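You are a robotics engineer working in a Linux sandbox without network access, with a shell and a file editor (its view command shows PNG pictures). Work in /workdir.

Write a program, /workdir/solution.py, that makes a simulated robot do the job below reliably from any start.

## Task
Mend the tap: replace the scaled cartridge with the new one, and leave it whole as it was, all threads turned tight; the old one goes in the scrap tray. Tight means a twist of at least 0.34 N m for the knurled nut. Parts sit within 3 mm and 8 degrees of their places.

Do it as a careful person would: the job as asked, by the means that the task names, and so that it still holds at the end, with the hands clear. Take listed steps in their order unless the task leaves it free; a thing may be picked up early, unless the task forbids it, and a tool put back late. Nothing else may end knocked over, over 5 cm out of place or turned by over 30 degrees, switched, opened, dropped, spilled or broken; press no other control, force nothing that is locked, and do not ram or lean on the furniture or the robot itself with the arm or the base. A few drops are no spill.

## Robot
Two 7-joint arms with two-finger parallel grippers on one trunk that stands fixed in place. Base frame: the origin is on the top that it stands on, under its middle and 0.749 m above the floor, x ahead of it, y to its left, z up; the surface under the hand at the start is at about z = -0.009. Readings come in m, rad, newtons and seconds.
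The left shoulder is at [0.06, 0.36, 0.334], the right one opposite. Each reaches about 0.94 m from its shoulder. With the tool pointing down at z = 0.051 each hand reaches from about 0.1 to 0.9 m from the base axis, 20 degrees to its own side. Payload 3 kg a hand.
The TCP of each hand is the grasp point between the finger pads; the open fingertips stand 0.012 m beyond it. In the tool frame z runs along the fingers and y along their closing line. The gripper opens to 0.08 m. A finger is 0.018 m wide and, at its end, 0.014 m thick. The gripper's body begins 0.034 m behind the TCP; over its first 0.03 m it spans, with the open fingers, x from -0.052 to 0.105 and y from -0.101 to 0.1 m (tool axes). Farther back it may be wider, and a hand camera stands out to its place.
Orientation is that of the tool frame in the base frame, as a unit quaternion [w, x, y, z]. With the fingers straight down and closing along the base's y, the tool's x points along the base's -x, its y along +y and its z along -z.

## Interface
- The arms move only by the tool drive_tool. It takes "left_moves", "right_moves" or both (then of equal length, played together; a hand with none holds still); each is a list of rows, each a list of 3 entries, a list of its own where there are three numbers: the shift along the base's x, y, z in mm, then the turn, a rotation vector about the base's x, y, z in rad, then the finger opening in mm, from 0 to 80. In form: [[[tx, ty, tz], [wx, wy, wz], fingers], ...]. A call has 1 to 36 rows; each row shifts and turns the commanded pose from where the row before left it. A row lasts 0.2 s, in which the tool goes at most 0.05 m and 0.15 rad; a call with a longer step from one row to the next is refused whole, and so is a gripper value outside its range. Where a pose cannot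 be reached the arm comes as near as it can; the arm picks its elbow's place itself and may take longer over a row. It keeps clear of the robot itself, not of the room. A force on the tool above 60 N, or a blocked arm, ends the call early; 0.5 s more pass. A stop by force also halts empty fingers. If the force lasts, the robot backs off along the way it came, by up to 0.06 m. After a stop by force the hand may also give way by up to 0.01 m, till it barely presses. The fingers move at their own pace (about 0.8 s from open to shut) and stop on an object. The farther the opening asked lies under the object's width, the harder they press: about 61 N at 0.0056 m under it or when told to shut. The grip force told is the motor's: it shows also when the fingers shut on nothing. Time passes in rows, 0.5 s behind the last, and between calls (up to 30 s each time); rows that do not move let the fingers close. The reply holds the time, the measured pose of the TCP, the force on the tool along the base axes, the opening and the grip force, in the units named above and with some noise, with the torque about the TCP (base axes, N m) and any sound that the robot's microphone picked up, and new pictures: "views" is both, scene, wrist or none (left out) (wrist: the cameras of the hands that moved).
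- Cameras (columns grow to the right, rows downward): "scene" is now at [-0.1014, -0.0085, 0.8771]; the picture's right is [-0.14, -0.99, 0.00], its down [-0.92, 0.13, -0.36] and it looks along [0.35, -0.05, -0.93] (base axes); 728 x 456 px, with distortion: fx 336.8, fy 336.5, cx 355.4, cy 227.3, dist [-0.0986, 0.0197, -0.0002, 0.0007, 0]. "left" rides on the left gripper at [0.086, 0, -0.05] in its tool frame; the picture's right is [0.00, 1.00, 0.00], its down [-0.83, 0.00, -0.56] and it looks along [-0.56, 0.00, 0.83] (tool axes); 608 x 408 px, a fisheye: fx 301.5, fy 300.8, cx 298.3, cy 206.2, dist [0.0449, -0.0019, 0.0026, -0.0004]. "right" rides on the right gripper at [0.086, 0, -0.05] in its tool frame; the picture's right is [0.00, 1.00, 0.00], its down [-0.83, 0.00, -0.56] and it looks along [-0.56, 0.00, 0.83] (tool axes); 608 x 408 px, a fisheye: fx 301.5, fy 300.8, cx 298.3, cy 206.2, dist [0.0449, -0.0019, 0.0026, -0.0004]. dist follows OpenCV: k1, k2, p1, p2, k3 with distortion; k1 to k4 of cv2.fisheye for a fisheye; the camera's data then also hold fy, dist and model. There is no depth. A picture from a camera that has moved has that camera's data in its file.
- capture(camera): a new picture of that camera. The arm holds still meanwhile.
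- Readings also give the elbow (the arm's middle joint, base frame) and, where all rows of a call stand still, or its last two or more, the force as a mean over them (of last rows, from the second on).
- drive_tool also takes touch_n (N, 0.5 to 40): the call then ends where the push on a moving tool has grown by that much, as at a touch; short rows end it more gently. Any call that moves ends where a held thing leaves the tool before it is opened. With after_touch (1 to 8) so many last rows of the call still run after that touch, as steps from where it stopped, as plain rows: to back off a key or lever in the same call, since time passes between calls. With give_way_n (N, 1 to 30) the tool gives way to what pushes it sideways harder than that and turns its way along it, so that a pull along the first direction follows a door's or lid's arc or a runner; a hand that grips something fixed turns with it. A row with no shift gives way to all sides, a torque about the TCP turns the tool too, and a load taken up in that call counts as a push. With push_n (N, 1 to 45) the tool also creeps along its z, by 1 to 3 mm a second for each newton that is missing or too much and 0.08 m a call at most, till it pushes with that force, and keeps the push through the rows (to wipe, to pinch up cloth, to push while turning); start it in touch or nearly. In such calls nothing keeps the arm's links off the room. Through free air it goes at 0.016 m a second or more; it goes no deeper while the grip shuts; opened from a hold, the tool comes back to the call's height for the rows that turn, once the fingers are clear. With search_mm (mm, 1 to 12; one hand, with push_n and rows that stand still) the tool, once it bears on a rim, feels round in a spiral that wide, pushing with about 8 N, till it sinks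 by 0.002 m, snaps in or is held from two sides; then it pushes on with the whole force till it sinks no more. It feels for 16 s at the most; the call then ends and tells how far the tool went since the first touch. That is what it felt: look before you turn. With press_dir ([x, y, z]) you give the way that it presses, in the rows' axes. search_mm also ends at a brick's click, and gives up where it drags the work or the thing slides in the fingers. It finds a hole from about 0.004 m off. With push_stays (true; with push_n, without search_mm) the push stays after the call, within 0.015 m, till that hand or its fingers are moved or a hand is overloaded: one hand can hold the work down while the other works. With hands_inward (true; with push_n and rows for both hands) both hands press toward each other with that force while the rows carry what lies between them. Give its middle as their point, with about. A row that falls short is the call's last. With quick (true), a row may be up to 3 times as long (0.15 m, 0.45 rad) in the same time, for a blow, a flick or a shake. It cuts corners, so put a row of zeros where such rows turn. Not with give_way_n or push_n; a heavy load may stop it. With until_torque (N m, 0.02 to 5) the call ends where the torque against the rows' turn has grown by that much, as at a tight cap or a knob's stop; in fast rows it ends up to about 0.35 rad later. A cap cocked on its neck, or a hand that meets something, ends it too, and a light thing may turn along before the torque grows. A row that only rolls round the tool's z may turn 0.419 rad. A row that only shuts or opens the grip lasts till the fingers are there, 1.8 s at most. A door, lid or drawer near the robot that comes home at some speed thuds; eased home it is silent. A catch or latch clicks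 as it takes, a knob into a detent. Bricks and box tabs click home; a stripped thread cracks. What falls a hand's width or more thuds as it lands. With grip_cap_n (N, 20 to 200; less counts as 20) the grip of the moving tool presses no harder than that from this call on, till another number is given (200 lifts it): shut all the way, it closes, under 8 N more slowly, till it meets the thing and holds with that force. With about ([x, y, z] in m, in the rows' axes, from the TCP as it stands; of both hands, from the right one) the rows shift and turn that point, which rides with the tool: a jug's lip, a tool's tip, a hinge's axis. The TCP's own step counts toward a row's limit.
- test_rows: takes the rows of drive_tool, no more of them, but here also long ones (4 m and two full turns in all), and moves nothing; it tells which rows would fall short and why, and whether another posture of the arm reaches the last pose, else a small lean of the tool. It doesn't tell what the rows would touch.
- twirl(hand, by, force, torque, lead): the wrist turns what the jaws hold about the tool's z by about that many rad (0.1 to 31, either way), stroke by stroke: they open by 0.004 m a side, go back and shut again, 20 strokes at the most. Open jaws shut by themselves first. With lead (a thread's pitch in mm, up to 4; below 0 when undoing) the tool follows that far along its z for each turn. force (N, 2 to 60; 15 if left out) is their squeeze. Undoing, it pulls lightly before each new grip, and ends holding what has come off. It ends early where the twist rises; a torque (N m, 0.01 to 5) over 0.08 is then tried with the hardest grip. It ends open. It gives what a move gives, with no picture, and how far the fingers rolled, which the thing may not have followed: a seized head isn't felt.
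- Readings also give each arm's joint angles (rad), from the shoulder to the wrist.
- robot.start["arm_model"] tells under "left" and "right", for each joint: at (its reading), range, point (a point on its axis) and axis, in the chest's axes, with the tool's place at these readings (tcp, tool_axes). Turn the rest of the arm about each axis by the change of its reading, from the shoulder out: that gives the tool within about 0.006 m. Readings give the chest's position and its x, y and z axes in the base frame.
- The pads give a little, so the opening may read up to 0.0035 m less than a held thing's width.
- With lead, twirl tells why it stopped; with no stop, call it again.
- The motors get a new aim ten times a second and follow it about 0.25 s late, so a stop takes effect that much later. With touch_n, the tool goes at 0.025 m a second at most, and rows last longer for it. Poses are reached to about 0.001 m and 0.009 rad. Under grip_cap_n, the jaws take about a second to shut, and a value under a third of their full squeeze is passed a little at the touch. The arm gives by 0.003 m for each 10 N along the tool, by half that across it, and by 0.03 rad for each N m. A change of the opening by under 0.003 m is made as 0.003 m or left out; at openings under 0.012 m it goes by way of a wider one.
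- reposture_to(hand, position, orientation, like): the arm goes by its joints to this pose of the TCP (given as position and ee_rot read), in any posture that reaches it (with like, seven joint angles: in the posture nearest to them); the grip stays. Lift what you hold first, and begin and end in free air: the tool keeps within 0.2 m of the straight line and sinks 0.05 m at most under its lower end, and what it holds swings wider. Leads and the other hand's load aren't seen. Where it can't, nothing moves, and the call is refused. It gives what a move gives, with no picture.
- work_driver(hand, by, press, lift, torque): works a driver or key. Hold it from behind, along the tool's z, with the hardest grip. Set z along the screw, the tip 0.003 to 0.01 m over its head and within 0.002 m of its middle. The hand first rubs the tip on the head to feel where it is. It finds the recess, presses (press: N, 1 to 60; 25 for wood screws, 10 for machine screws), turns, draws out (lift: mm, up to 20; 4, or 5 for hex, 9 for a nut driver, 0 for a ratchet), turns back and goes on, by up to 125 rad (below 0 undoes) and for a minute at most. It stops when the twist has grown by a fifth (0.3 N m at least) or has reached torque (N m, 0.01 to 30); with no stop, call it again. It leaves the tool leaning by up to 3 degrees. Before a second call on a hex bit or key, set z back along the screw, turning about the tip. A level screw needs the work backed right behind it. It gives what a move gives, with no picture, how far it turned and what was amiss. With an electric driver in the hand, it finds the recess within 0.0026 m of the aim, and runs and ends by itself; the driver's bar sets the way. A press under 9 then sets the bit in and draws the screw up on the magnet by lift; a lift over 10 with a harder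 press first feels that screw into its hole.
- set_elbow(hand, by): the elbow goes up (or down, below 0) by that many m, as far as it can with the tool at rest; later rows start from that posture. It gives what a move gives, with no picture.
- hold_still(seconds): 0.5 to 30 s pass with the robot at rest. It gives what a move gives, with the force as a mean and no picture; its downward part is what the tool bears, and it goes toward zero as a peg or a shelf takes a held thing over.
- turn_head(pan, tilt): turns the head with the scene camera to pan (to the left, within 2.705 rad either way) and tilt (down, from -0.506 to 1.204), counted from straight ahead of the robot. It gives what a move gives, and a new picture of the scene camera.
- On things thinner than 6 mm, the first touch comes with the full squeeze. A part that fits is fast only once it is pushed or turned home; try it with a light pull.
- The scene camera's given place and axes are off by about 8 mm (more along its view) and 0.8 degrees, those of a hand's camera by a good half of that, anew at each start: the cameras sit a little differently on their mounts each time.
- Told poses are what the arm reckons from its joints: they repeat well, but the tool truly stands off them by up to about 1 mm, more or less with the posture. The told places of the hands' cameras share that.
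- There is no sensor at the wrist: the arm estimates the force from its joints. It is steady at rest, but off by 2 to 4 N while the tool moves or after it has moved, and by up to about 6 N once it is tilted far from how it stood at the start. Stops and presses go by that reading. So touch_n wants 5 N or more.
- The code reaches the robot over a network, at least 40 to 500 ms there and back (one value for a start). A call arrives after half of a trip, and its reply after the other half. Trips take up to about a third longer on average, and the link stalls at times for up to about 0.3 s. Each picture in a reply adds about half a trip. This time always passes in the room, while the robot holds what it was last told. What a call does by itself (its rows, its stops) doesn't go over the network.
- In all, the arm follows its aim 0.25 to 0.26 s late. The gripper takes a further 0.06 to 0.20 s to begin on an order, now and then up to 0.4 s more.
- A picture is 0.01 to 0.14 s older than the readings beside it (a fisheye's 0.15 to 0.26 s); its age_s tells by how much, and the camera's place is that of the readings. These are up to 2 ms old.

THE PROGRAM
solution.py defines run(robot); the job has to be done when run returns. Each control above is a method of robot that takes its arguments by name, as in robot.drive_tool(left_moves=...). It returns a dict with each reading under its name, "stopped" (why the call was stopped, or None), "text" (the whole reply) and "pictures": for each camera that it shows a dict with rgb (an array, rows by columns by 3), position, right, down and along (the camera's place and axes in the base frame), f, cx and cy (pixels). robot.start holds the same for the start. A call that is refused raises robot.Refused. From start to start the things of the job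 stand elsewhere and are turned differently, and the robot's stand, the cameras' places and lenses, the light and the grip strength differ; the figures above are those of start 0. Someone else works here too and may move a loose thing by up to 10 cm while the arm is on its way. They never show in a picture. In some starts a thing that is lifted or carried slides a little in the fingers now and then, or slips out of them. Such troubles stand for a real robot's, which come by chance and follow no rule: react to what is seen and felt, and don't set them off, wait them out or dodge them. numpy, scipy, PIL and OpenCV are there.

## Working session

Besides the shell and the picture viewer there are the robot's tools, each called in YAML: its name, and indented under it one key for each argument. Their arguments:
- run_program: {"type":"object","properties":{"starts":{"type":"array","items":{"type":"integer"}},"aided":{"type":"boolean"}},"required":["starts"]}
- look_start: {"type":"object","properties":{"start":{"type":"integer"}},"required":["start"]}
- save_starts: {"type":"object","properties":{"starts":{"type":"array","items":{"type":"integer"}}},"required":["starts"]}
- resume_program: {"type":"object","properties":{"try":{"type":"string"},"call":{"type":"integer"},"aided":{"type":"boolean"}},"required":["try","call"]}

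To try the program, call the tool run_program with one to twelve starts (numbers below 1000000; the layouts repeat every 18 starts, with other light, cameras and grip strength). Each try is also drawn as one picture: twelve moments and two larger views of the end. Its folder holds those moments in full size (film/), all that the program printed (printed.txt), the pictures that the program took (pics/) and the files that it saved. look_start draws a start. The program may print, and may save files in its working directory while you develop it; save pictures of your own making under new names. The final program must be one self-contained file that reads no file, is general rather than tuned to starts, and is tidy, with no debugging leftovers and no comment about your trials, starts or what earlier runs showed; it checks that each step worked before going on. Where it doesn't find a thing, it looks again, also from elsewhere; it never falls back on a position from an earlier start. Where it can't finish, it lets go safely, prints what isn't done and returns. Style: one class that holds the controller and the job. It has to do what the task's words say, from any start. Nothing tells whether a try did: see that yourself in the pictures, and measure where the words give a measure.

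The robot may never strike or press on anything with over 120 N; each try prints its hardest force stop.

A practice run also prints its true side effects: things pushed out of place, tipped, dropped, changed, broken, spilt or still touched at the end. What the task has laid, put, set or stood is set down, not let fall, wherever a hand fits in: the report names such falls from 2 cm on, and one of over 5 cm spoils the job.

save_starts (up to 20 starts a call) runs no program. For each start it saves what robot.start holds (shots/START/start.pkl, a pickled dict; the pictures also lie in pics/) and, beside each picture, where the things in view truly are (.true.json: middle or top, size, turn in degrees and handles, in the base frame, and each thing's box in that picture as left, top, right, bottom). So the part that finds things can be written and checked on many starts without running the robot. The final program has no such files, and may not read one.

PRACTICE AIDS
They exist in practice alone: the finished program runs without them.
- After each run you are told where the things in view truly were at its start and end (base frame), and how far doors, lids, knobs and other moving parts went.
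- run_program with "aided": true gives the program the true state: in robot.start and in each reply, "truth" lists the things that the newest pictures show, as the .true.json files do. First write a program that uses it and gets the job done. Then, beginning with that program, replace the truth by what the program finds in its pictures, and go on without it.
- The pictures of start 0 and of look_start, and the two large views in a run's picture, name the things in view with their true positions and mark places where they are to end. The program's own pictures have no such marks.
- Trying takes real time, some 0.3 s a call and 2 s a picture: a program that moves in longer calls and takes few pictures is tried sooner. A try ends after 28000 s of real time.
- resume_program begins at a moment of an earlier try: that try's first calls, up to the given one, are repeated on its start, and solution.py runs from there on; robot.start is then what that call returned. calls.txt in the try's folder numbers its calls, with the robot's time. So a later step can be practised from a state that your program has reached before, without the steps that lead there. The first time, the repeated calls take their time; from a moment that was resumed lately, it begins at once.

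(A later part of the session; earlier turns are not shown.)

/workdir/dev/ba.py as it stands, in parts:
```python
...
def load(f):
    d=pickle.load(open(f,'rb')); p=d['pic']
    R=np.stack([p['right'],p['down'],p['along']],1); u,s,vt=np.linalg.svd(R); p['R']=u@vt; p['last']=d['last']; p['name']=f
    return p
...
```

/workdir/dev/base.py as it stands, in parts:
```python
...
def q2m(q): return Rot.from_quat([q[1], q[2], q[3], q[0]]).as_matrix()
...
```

```bash
cd /workdir; python3 - <<'EOF'
import pickle, numpy as np, sys, glob
sys.path.insert(0,'dev'); from base import *; from ba import load
for s in range(5):
    d=pickle.load(open(f'shots/{s}/start.pkl','rb'))
    for h in ('left','right'):
        p=d['pictures'][h]; T=q2m(d[h+'_ee_rot'])
        print(s,h,T.T@(p['position']-d[h+'_position'])*1000, (np.array(d['arm_model'][h]['tcp'])+d['chest position']-d[h+'_position'])*1000)
for f in sorted(glob.glob('runs/012_start1/lever_*.pkl')+glob.glob('runs/012_start1/finger_*.pkl')+glob.glob('runs/012_start1/*_grip.pkl')+glob.glob('runs/012_start1/*_rel.pkl')):
    v=load(f); T=q2m(v['last']['right_ee_rot'])
    print(f[16:], T.T@(v['position']-v['last']['right_position'])*1000, v['age_s'])
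EOF
```

```text
0 left [ 86.7   0.5 -50.4] [-0.2  0.   0.1]
0 right [ 86.3   0.4 -50.4] [-0.2  0.   0. ]
1 left [ 86.4   1.  -50.7] [0.1 0.  0.4]
1 right [ 86.3   0.3 -50.6] [-0.1 -0.2  0. ]
2 left [ 83.6   0.7 -46.4] [ 0.  -0.1  0. ]
2 right [ 85.8   0.3 -50.8] [ 0.1 -0.2  0. ]
3 left [ 86.2   0.7 -50.4] [-0.2  0.2 -0.1]
3 right [ 86.3   0.2 -50.8] [-0.3  0.2 -0.1]
4 left [ 86.2   0.7 -50.4] [ 0.2  0.  -0.2]
4 right [ 86.0988   0.1293 -50.872 ] [ 0.  -0.1 -0.1]
dom_grip.pkl [ 86.1006   0.1219 -51.0882] 0.182
dom_rel.pkl [ 86.4574   0.4723 -50.5882] 0.169
finger_0.pkl [ 86.1018  -0.0018 -50.828 ] 0.172
finger_20.pkl [ 86.1018  -0.0018 -50.828 ] 0.162
finger_40.pkl [ 86.1018  -0.0018 -50.828 ] 0.176
finger_60.pkl [ 86.1018  -0.0018 -50.828 ] 0.167
finger_80.pkl [ 86.1018  -0.0018 -50.828 ] 0.18
lev_grip.pkl [ 86.2114   0.1923 -50.6   ] 0.178
lev_rel.pkl [ 86.0411   0.4652 -50.5796] 0.179
lever_0.pkl [ 85.9295  -0.1151 -50.9319] 0.176
lever_1.pkl [ 86.1332   0.4306 -50.1838] 0.185
lever_2.pkl [ 86.1021   0.5409 -50.5374] 0.181
lever_3.pkl [ 86.3537   0.422  -50.6392] 0.177
lever_4.pkl [ 86.2059   0.7131 -50.7541] 0.17
lever_5.pkl [ 85.9905   0.2885 -51.0582] 0.161
lever_6.pkl [ 86.3434   0.379  -50.1863] 0.171
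nu_rel.pkl [ 86.1127   0.2081 -50.7   ] 0.181
ol_grip.pkl [ 86.2335   0.261  -50.608 ] 0.161
ol_rel.pkl [ 85.983    0.6023 -50.8097] 0.178
rin_grip.pkl [ 86.4979   0.062  -50.6018] 0.182
rin_rel.pkl [ 86.0296   0.2161 -50.789 ] 0.16
```

```bash
cd /workdir; cat > dev/ba2.py <<'EOF'
import pickle, numpy as np, sys, glob, cv2
sys.path.insert(0,'dev'); from base import *; from ba import load, rays
from scipy.optimize import least_squares
M=np.array([[0,-0.8269,-0.5624],[1,0,0],[0,-0.5624,0.8269]]); m=np.array([0.0862,0.0004,-0.0506])
def proj(v,R,P,X):
    c=(np.atleast_2d(X)-P)@R; r=np.hypot(c[:,0],c[:,1]); t=np.arctan2(r,c[:,2]); k=v['dist']
    td=t*(1+k[0]*t**2+k[1]*t**4+k[2]*t**6+k[3]*t**8)
    return np.c_[v['f']*td*c[:,0]/r+v['cx'],v['fy']*td*c[:,1]/r+v['cy']]
V=[load(f) for n in ('far','lever','roll') for f in sorted(glob.glob(f'runs/012_start1/{n}_*.pkl'))]+[load('runs/012_start1/lev_open.pkl')]
x0=np.load('dev/cal012.npy')
X=np.array([[0.2637,0.0825,0.1625],[0.2735,0.081,0.1625]])
for v in V:
    im=cv2.GaussianBlur(v['rgb'].astype(np.float32),(0,0),0.6); uv=proj(v,v['R']@Rot.from_rotvec(x0[3:]).as_matrix(),v['position']+v['R']@x0[:3],X); out=[]
    rad=np.linalg.norm(X[0]-v['position']); w=int(0.007*300/rad)
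    for k,(u,vv) in enumerate(uv):
        u,vv=int(u),int(vv); c=im[vv-w:vv+w+1,u-w:u+w+1]
        s=c[...,0]-c[...,1] if k==0 else c[...,2]-c[...,0]
        lo=np.median(s); hi=s.max(); a=np.clip(((s-lo)/(hi-lo)-0.35)/0.3,0,1)
        yy,xx=np.mgrid[:a.shape[0],:a.shape[1]]; out.append([u-w+(a*xx).sum()/a.sum(),vv-w+(a*yy).sum()/a.sum()])
    v['dots']=np.array(out)
for mode in ('cam','toolpos','tool'):
    def pose(v):
        if mode=='cam': return v['R'],v['position']
        T=v['R']@M.T if mode=='toolpos' else q2m(v['last']['right_ee_rot'])
        return T@M, np.array(v['last']['right_position'])+T@m
    def res(x):
        o=[]
        for v in V:
            R,P=pose(v); o.append((proj(v,R@Rot.from_rotvec(x[3:6]).as_matrix(),P+R@x[:3],x[6:].reshape(2,3))-v['dots']).ravel())
        return np.concatenate(o)
    r=least_squares(res,np.r_[x0,X.ravel()],x_scale=0.001,loss='soft_l1',f_scale=0.5); x=r.x
    print(mode,x[:3]*1000,np.degrees(x[3:6]),x[6:]*1000,np.std(r.fun),np.median(abs(r.fun)))
    if mode!='tool': print(np.round(r.fun.reshape(-1,4).T,1))
EOF
python3 dev/ba2.py
```

```text
cam [-1.7082 -0.6783  1.2413] [-0.3681  0.2229 -0.2699] [263.8918  82.446  158.1546 273.5224  80.7232 158.5937] 2.6655220197137273 0.2709599416885595
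[[  0.1   0.6   0.2  -0.2   0.2  -0.   -0.    0.4  -0.1  -0.    0.3   0.2  -0.7   0.    0.8  -0.1  -0.1]
 [  0.1   0.1   0.1   0.1  -0.7  -0.4  -0.5  -0.1   0.5  -0.6   0.4  -0.3  -0.2  -0.2   0.2  -0.2   1.3]
 [ -0.1   0.2  -0.    0.    0.4  -0.5  -0.4   0.2   0.1  -0.2   0.4  -3.   -1.1  -0.7  -0.2  -0.1   3.1]
 [  0.7   0.5   0.    0.2  -0.3   0.3  -0.5  -2.6  -1.    0.7   0.8  -5.    0.7   0.3   0.2   0.3 -20.7]]
toolpos [-1.9222 -0.8649  1.0218] [-0.3667  0.2208 -0.2302] [263.6707  82.6104 157.8875 273.3114  80.9003 158.3352] 2.7185007640928527 0.23586851631944228
[[  0.2   0.1  -0.1   0.1   0.2   0.2   0.    0.1   0.   -0.1   0.2  -0.1  -0.    0.4   0.4  -0.2  -0.5]
 [ -0.3   0.    0.   -0.4  -0.1  -0.5  -0.1   0.6  -0.5  -0.9   0.1   0.1   0.1  -0.2   0.    0.3   0.7]
 [  0.   -0.2  -0.2   0.3   0.3  -0.2  -0.3  -0.1   0.4  -0.2   0.3  -3.3  -0.5  -0.2  -0.5  -0.1   3. ]
 [  0.3   0.4   0.   -0.3   0.3   0.3  -0.1  -1.9  -2.    0.6   0.6  -4.6   1.    0.2   0.1   0.8 -21.4]]
tool [-1.6659 -0.7694  0.5084] [-0.4069  0.1322 -0.1357] [263.6142  82.7377 158.298  273.2656  81.0176 158.7688] 2.717401999639349 0.27821198236391353
```

```bash
mkdir -p /workdir/src; cd /workdir; cat > src/a_geom.py <<'EOF'
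"""Mends a mixer tap: takes it apart, changes the cartridge and builds it up again.

Lengths are in mm and angles in rad. A pose is a 4 x 4 matrix. Shapes are given
at nominal size, with z up from the part's foot; the true size is measured.
"""
import itertools
import re
from types import SimpleNamespace as Record

import cv2
import numpy as np
from scipy.spatial.transform import Rotation

UP = np.array([0.0, 0.0, 1.0])


# ---------------------------------------------------------------- poses

def pose(shift=(0, 0, 0), turn=(0, 0, 0)):
    matrix = np.eye(4)
    matrix[:3, :3] = cv2.Rodrigues(np.array(turn, float))[0]
    matrix[:3, 3] = shift
    return matrix


def inverse(matrix):
    result = np.eye(4)
    result[:3, :3] = matrix[:3, :3].T
    result[:3, 3] = -matrix[:3, 3] @ matrix[:3, :3]
    return result


def apply(matrix, points):
    return np.asarray(points, float) @ matrix[:3, :3].T + matrix[:3, 3]


def shifted(matrix, shift):
    return pose(shift) @ matrix


def raised(matrix, height):
    return shifted(matrix, (0, 0, height))


def turned(matrix, turn, about=None):
    """The pose turned by a rotation vector in base axes, about a point or its own origin."""
    about = matrix[:3, 3] if about is None else np.asarray(about, float)
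    return pose(about, turn) @ pose(-about) @ matrix


def turn_between(first, second):
    return Rotation.from_matrix(second[:3, :3] @ first[:3, :3].T).as_rotvec()


def unit(vectors):
    return vectors / np.maximum(np.linalg.norm(vectors, axis=-1, keepdims=True), 1e-9)


def wrapped(angle, period=2 * np.pi):
    return (angle + period / 2) % period - period / 2


def yaw_of(matrix):
    return np.arctan2(matrix[1, 0], matrix[0, 0])


def lean_of(matrix):
    return np.arccos(np.clip(matrix[2, 2], -1, 1))


def tool_pose(point, heading, pitch=0.0):
    """Fingers down with the camera facing along heading; pitch above 0 lifts the camera's side."""
    return pose(point, (0, 0, heading)) @ pose(turn=(0, np.pi + pitch, 0))


def heading_of(tool):
    return np.arctan2(-tool[0, 1], tool[1, 1])


# ---------------------------------------------------------------- shapes

def cone(z0, z1, r0, r1=None, bore=0.0, lines="side low high", at=(0, 0)):
    """A round solid; lines names those of its edges that show in a picture."""
    return Record(round=True, z0=z0, z1=z1, r0=r0, r1=r0 if r1 is None else r1, bore=bore,
                  lines=lines, frame=pose((*at, 0)))


def block(x, y, z, lines="side low high", taper=0.0, frame=None):
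    """A box over three ranges, whose top may be narrower by taper on each side."""
    low, high = np.array([x, y, z], float).T
    return Record(round=False, low=low, high=high, taper=taper, lines=lines,
                  frame=pose() if frame is None else frame)


def distance(shape, points):
    """About how far the points lie outside of the shape (below 0: inside)."""
    nearest = np.full(points.shape[:-1], np.inf)
    for solid in shape:
        local = apply(inverse(solid.frame), points)
        if solid.round:
            radius, z = np.hypot(local[..., 0], local[..., 1]), local[..., 2]
            slope = (solid.r1 - solid.r0) / (solid.z1 - solid.z0)
            wall = (radius - solid.r0 - slope * (z - solid.z0)) / np.hypot(1, slope)
            across = np.maximum(radius - max(solid.r0, solid.r1), solid.bore - radius if solid.bore else -np.inf)
            beyond = np.stack([across, np.maximum(solid.z0 - z, z - solid.z1)], -1)
        else:
            wall = -np.inf
            beyond = np.maximum(solid.low - local, local - solid.high)
            if solid.taper:
                share = (local[..., 2:] - solid.low[2]) / (solid.high[2] - solid.low[2])
                beyond[..., :2] += solid.taper * np.clip(share, 0, 1)
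        gap = np.linalg.norm(np.maximum(beyond, 0), axis=-1) + np.minimum(beyond.max(-1), 0)
        nearest = np.minimum(nearest, np.maximum(gap, wall))
    return nearest


def segment(start, end, count):
    share = (np.arange(count)[:, None] + 0.75) / (count + 0.5)
    start, end = np.asarray(start, float), np.asarray(end, float)
    return start + share * (end - start), np.tile(unit(end - start), (count, 1))


def circle(radius, z, count):
    angle = (np.arange(count) + 0.5) * 2 * np.pi / count
    cos, sin = np.cos(angle), np.sin(angle)
    return np.c_[radius * cos, radius * sin, np.full(count, z)], np.c_[-sin, cos, np.zeros(count)]


def corners(solid, count=24):
    """The lower and the upper rim of a solid, in its own frame."""
    if solid.round:
        return circle(solid.r0, solid.z0, count)[0], circle(solid.r1, solid.z1, count)[0]
    (x0, y0, z0), (x1, y1, z1), t = solid.low, solid.high, solid.taper
    return (np.array([[x0, y0, z0], [x1, y0, z0], [x1, y1, z0], [x0, y1, z0]]),
            np.array([[x0 + t, y0 + t, z1], [x1 - t, y0 + t, z1], [x1 - t, y1 - t, z1], [x0 + t, y1 - t, z1]]))


def samples_on(length):
    return int(np.clip(length / 2.5, 2, 40))


def outline(shape, eye):
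    """Points on the shape's edges and on its contour as seen from eye, with their tangents."""
    points, tangents = [], []
    for solid in shape:
        lines = []
        if solid.round:
            rims = (("low", solid.r0, solid.z0), ("high", solid.r1, solid.z1),
                    ("under", solid.bore, solid.z0), ("mouth", solid.bore, solid.z1))
            lines += [circle(r, z, 8 + samples_on(6 * r)) for name, r, z in rims if name in solid.lines]
            if "side" in solid.lines:
                x, y, z = apply(inverse(solid.frame), eye)
                slope = (solid.r1 - solid.r0) / (solid.z1 - solid.z0)
                reach = (solid.r0 + slope * (z - solid.z0)) / max(np.hypot(x, y), 1e-6)
                for side in (-1, 1) if abs(reach) < 1 else ():
                    angle = np.arctan2(y, x) + side * np.arccos(reach)
                    way = np.array([np.cos(angle), np.sin(angle)])
                    lines.append(segment([*(solid.r0 * way), solid.z0], [*(solid.r1 * way), solid.z1],
                                         samples_on(solid.z1 - solid.z0)))
        else:
            low, high = corners(solid)
            pairs = {"side": zip(low, high), "low": zip(low, np.roll(low, 1, 0)),
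                     "high": zip(high, np.roll(high, 1, 0))}
            for name in solid.lines.split():
                lines += [segment(a, b, samples_on(np.linalg.norm(b - a))) for a, b in pairs[name]]
        points += [apply(solid.frame, line[0]) for line in lines]
        tangents += [line[1] @ solid.frame[:3, :3].T for line in lines]
    return np.concatenate(points), np.concatenate(tangents)


def hidden(shape, points, eye, margin=-0.25):
    """Which of the points the shape hides from eye."""
    steps = np.cumsum(np.linspace(0.8, 4.5, 44))[:, None]
    rays = points[:, None] + unit(eye - points)[:, None] * steps
    return distance(shape, rays).min(1) < margin


# ---------------------------------------------------------------- pictures

def project(view, points):
    """Pixels of points that are given in the camera's frame."""
    lens = view.lens
    x, y, z = np.moveaxis(points, -1, 0)
    k = lens["dist"]
    if lens["model"] == "fisheye":
        radius = np.maximum(np.hypot(x, y), 1e-9)
        angle = np.arctan2(radius, z)
        gain = angle * np.polyval([*k[::-1], 1], angle ** 2) / radius
        u, v = x * gain, y * gain
    else:
        x, y = x / np.maximum(z, 1), y / np.maximum(z, 1)
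        square = x * x + y * y
        gain = np.polyval([k[4], k[1], k[0], 1], square)
        u = x * gain + 2 * k[2] * x * y + k[3] * (square + 2 * x * x)
        v = y * gain + 2 * k[3] * x * y + k[2] * (square + 2 * y * y)
    return np.stack([lens["f"] * u + lens["cx"], lens["fy"] * v + lens["cy"]], -1)


def in_picture(view, pixels, border=4):
    rows, columns = view.tones.shape[:2]
    u, v = pixels[..., 0], pixels[..., 1]
    inside = (u > border) & (v > border) & (u < columns - 1 - border) & (v < rows - 1 - border)
    if view.lens["model"] == "fisheye":
        inside &= np.hypot(u - view.lens["cx"], v - view.lens["cy"]) < 1.08 * view.lens["f"]
    return inside


def sample(image, pixels):
    flat = pixels.reshape(len(pixels), -1, 2).astype(np.float32)
    values = cv2.remap(image, flat, None, cv2.INTER_LINEAR, borderMode=cv2.BORDER_REPLICATE)
    return values.reshape(pixels.shape[:-1] + image.shape[2:])


def tones_of(rgb):
    """Brightness, redness and blueness on log scales, so that shade leaves the last two alone."""
    red, green, blue = np.moveaxis(np.log(cv2.GaussianBlur(rgb.astype(np.float32), (0, 0), 0.7) + 25), -1, 0)
    return np.dstack([(red + green + blue) / 3, red - green, blue - green])


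def edge_profiles(view, pixels, normals, reach):
    """How strong an edge is at each half pixel along the normals."""
    offsets = np.arange(-reach - 1.5, reach + 1.6, 0.5)
    along = np.array([-1.5, 0, 1.5])[:, None] * (normals[:, ::-1] * [1, -1])[:, None, None]
    grid = pixels[:, None, None] + offsets[:, None, None] * normals[:, None, None] + along
    tones = sample(view.tones, grid).mean(2)
    return offsets[2:-2], np.linalg.norm((tones[:, 4:] - tones[:, :-4]) * [1, 1.5, 1.5], axis=-1)


def nearest_edges(view, pixels, normals, reach):
    """For each pixel: how far along its normal the likeliest edge lies, and how clear it is."""
    offsets, strength = edge_profiles(view, pixels, normals, reach)
    before, middle, after = strength[:, :-2], strength[:, 1:-1], strength[:, 2:]
    merit = np.sqrt(middle) * np.exp(-0.5 * (offsets[1:-1] / (0.8 * reach)) ** 2)
    merit *= (middle >= before) & (middle > after)
    best = np.arange(len(pixels)), merit.argmax(1)
    a, b, c = before[best], middle[best], after[best]
    fine = np.clip(0.25 * (c - a) / np.maximum(2 * b - a - c, 1e-9), -0.25, 0.25)
    return offsets[1:-1][best[1]] + fine, (merit[best] > 0) * b ** 2 / (b ** 2 + 0.07 ** 2)


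def traced(view, points, tangents):
    """Pixels and picture normals of edge points that are given in the camera's frame."""
    pixels = project(view, points)
    along = unit(project(view, points + 0.1 * tangents) - pixels)
    return pixels, along[:, ::-1] * [1, -1]


def fit_edges(edges, spread, reaches):
    """Finds the parameters that lay model edges on those of the pictures.

    edges(parameters) gives (view, points, tangents, placing) entries, where
    placing(parameters) is the matrix from the points' frame to the camera's.
    spread tells how far from 0 each parameter is likely to be. Also gives, for
    each entry, the share of its points that found an edge.
    """
    spread = np.asarray(spread, float)
    x = np.zeros(len(spread))
    for reach in reaches:
        entries = [entry for entry in edges(x * spread) if len(entry[1])]
        support = []
        for _ in range(3):
            normal, pull, support = np.eye(len(x)), -x, []
            for view, points, tangents, placing in entries:
                matrix = placing(x * spread)
                pixels, normals = traced(view, apply(matrix, points), tangents @ matrix[:3, :3].T)
                miss, clear = nearest_edges(view, pixels, normals, reach)
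                nudged = np.array([apply(placing((x + step) * spread), points) for step in 1e-3 * np.eye(len(x))])
                slopes = ((project(view, nudged) - pixels) * normals).sum(-1) / 1e-3
                weights = clear / (1 + (miss / (0.35 * reach)) ** 2)
                normal = normal + (slopes * weights) @ slopes.T
                pull = pull + (slopes * weights) @ miss
                support.append(np.mean(clear * (np.abs(miss) < 1)))
            x = x + np.linalg.solve(normal, pull)
    return x * spread, support
EOF
cat > dev/meas.py <<'EOF'
import sys, glob, pickle
sys.path.insert(0,'src'); sys.path.insert(0,'dev')
import a_geom
from a_geom import *
np.set_printoptions(precision=2,suppress=True,linewidth=170)
CAL=np.array([-1.55,-0.4,0.8,*np.radians([-0.31,0.17,-0.29])])
def loadv(f,hand='right'):
    d=pickle.load(open(f,'rb')); p=d['pic']
    R=np.stack([p['right'],p['down'],p['along']],1); u,s,vt=np.linalg.svd(R); C=np.eye(4); C[:3,:3]=u@vt; C[:3,3]=p['position']*1000
    q=d['last'][hand+'_ee_rot']; T=np.eye(4); T[:3,:3]=Rotation.from_quat([*q[1:],q[0]]).as_matrix(); T[:3,3]=np.array(d['last'][hand+'_position'])*1000
    return Record(lens=p,rgb=p['rgb'],tones=tones_of(p['rgb']),told=C,camera=C@pose(CAL[:3],CAL[3:]),tool=T,width=d['last'][hand+'_gripper_width']*1000,name=f)
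def fingers(w):
    h=w/2
    return [b for s in (1,-1) for b in (block((-10,10),sorted((s*h,s*(h+14.5))),(-8,12.5)),block((-11,11),sorted((s*(h+8),s*(h+30))),(-34,-6)))]
def vis(v,shape,T,others):
    eye=apply(inverse(T),v.camera[:3,3]); P,D=outline(shape,eye)
    ok=~hidden(shape,P,eye); W=apply(T,P)
    for sh,To,mg in [(s,t,-0.25) for s,t in others]+[(fingers(v.width),v.tool,0.5)]:
        I=inverse(To); 
        for back in (0,0.5):
            Q=W+(v.camera[:3,3]-W)*back
            ok&=~hidden(sh,apply(I,Q),apply(I,v.camera[:3,3]),mg)
    ok&=in_picture(v,project(v,apply(inverse(v.camera),W)))
    return ok
def pix(v,shape,T):
    P,D=outline(shape,apply(inverse(T),v.camera[:3,3])); M=inverse(v.camera)@T
    return traced(v,apply(M,P),D@M[:3,:3].T)
def measure(build,par,reaches=(5,3,2,2),sig=1.0):
    """build(par)-> list of (view,shape,T,others)"""
    keys=list(par); x0=np.array([par[k] for k in keys],float); x=x0.copy()
    B=lambda x: build(Record(**dict(zip(keys,x))))
    for reach in reaches:
        for it in range(2):
            E=B(x); N=np.eye(len(x))/sig**2; g=(x0-x)/sig**2; En=[B(x+1e-4*e) for e in np.eye(len(x))]; sup=[]
            for i,(v,sh,T,oth) in enumerate(E):
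                ok=vis(v,sh,T,oth); p,n=pix(v,sh,T)
                if ok.sum()<3: continue
                try: J=np.array([((pix(*e[i][:3])[0]-p)*n).sum(1)[ok]/1e-4 for e in En])
                except ValueError: continue
                m,c=nearest_edges(v,p[ok],n[ok],reach); w=c/(1+(m/(0.35*reach))**2); N+=(J*w)@J.T; g+=(J*w)@m; sup.append(np.mean(c*(abs(m)<1)))
            x=x+np.linalg.solve(N,g)
    print({k:round(float(a),2) for k,a in zip(keys,x)},'support',np.round(np.mean(sup),2))
    return B(x)
def draw(E,out,cols=4,size=400,pad=10):
    ims=[]; byv={}
    for v,sh,T,oth in E: byv.setdefault(id(v),(v,[]))[1].append(pix(v,sh,T)[0][vis(v,sh,T,oth)])
    for v,ps in byv.values():
        p=np.concatenate(ps); c=(p.min(0)+p.max(0))/2; k=size/((p.max(0)-p.min(0)).max()+2*pad)
        A=np.array([[-k,0,size/2+k*c[0]],[0,-k,size/2+k*c[1]]]); im=cv2.warpAffine(np.clip((v.rgb/255.)**0.75*290,0,255).astype(np.uint8),A,(size,size),flags=cv2.INTER_CUBIC)
        for q in p@A[:,:2].T+A[:,2]: cv2.circle(im,(int(q[0]*16),int(q[1]*16)),14,(0,255,0),-1,cv2.LINE_AA,4)
        ims.append(im)
    while len(ims)%cols: ims.append(ims[0]*0)
    cv2.imwrite(out,np.vstack([np.hstack(ims[i:i+cols]) for i in range(0,len(ims),cols)])[...,::-1])
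def G(*pats): return [loadv(f) for p in pats for f in sorted(glob.glob('runs/'+p+'.pkl'))]
EOF
cat > dev/m1.py <<'EOF'
from meas import *
Z=-9.3; Y=np.radians(-99)
body=[cone(16,93,26),block((0,117),(-13,13),(45,68)),cone(93,123,23.2),cone(93,160,7)]
T0=pose((268.6,82.2,Z),(0,0,Y))
V=G('012_start1/nut_[0-6]','012_start1/neck_[0-6]')
def b(p):
    T=pose((268.6,82.2,Z),(0,0,np.radians(p.yaw))); sh=[block((p.x0,p.x1),(p.y0,p.y1),(p.z0,p.h),'side low high')]
    return [(v,sh,T,[(body,T0)]) for v in V]
E1=measure(b,dict(yaw=-99.01,x0=-49.1,x1=78.2,y0=-44.1,y1=44.2,z0=0.01,h=16.1),(12,8,4,2,2),5)
V=G('012_start1/nut_[0-6]')
def b(p):
    T=pose((p.x,p.y,Z),(0,0,np.radians(p.yaw))); sh=[cone(p.n0,p.n1,p.r,bore=p.bore,lines='side low high mouth'),cone(110,p.c1,p.cr,lines='side high'),block((-p.s,p.s),(-p.s,p.s),(p.c1,p.s1),'side'),block((-p.s,p.s),(-p.s,p.s),(p.s1,p.s2),'side high',p.tp)]
    return [(v,sh,T,[]) for v in V]
E2=measure(b,dict(x=268.6,y=82.2,yaw=-99,n0=95.6,n1=122.5,r=23.1,bore=12.1,c1=130.1,cr=11.01,s=4.91,s1=155.3,s2=159.1,tp=1.03))
V=G('012_start1/neck_[0-6]')
def b(p):
    T=pose((p.x,p.y,Z),(0,0,Y)); sh=[cone(p.b1,p.n1,p.r,bore=p.bore,lines='side high mouth'),cone(20,p.b1,p.br,lines='side high'),block((20,p.sx),(-p.sy,p.sy),(p.sz0,p.sz1),frame=pose((0,0,0),(0,np.radians(p.pitch),0)))]
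    return [(v,sh,T,[]) for v in V]
E3=measure(b,dict(x=268.6,y=82.2,b1=93.1,n1=105.2,r=20.1,bore=17.6,br=26.01,sx=115.1,sy=13.1,sz0=41.1,sz1=58.2,pitch=-5),(8,5,3,2,2),3)
V=G('012_start1/ring_[0-6]')
def b(p):
    T=pose((p.x,p.y,Z),(0,0,Y)); sh=[cone(p.z0,p.z1,p.r,bore=p.bore,lines='side low high mouth')]
    return [(v,sh,T,[(body,T0)]) for v in V]
E4=measure(b,dict(x=268.6,y=82.2,z0=122.5,z1=131.3,r=16.51,bore=11.6))
draw([E1[1],E1[10],E2[0],E2[5],E3[0],E3[2],E3[5],E4[5]],'pics/a.png')
EOF
time python3 dev/m1.py
```

```text
{'yaw': -99.41, 'x0': -46.5, 'x1': 81.61, 'y0': -52.76, 'y1': 53.08, 'z0': 19.01, 'h': 19.02} support 0.67
{'x': 268.72, 'y': 82.44, 'yaw': -99.14, 'n0': 95.45, 'n1': 122.63, 'r': 23.26, 'bore': 11.93, 'c1': 129.25, 'cr': 11.77, 's': 4.82, 's1': 156.36, 's2': 159.84, 'tp': 1.37} support 0.75
{'x': 268.55, 'y': 82.54, 'b1': 93.33, 'n1': 105.29, 'r': 20.15, 'bore': 17.16, 'br': 25.47, 'sx': 116.87, 'sy': 14.28, 'sz0': 46.06, 'sz1': 56.95, 'pitch': -9.0} support 0.51
{'x': 268.68, 'y': 82.55, 'z0': 123.36, 'z1': 131.02, 'r': 16.6, 'bore': 11.59} support 0.76
real	0m6.768s
user	0m6.846s
sys	0m0.108s
```

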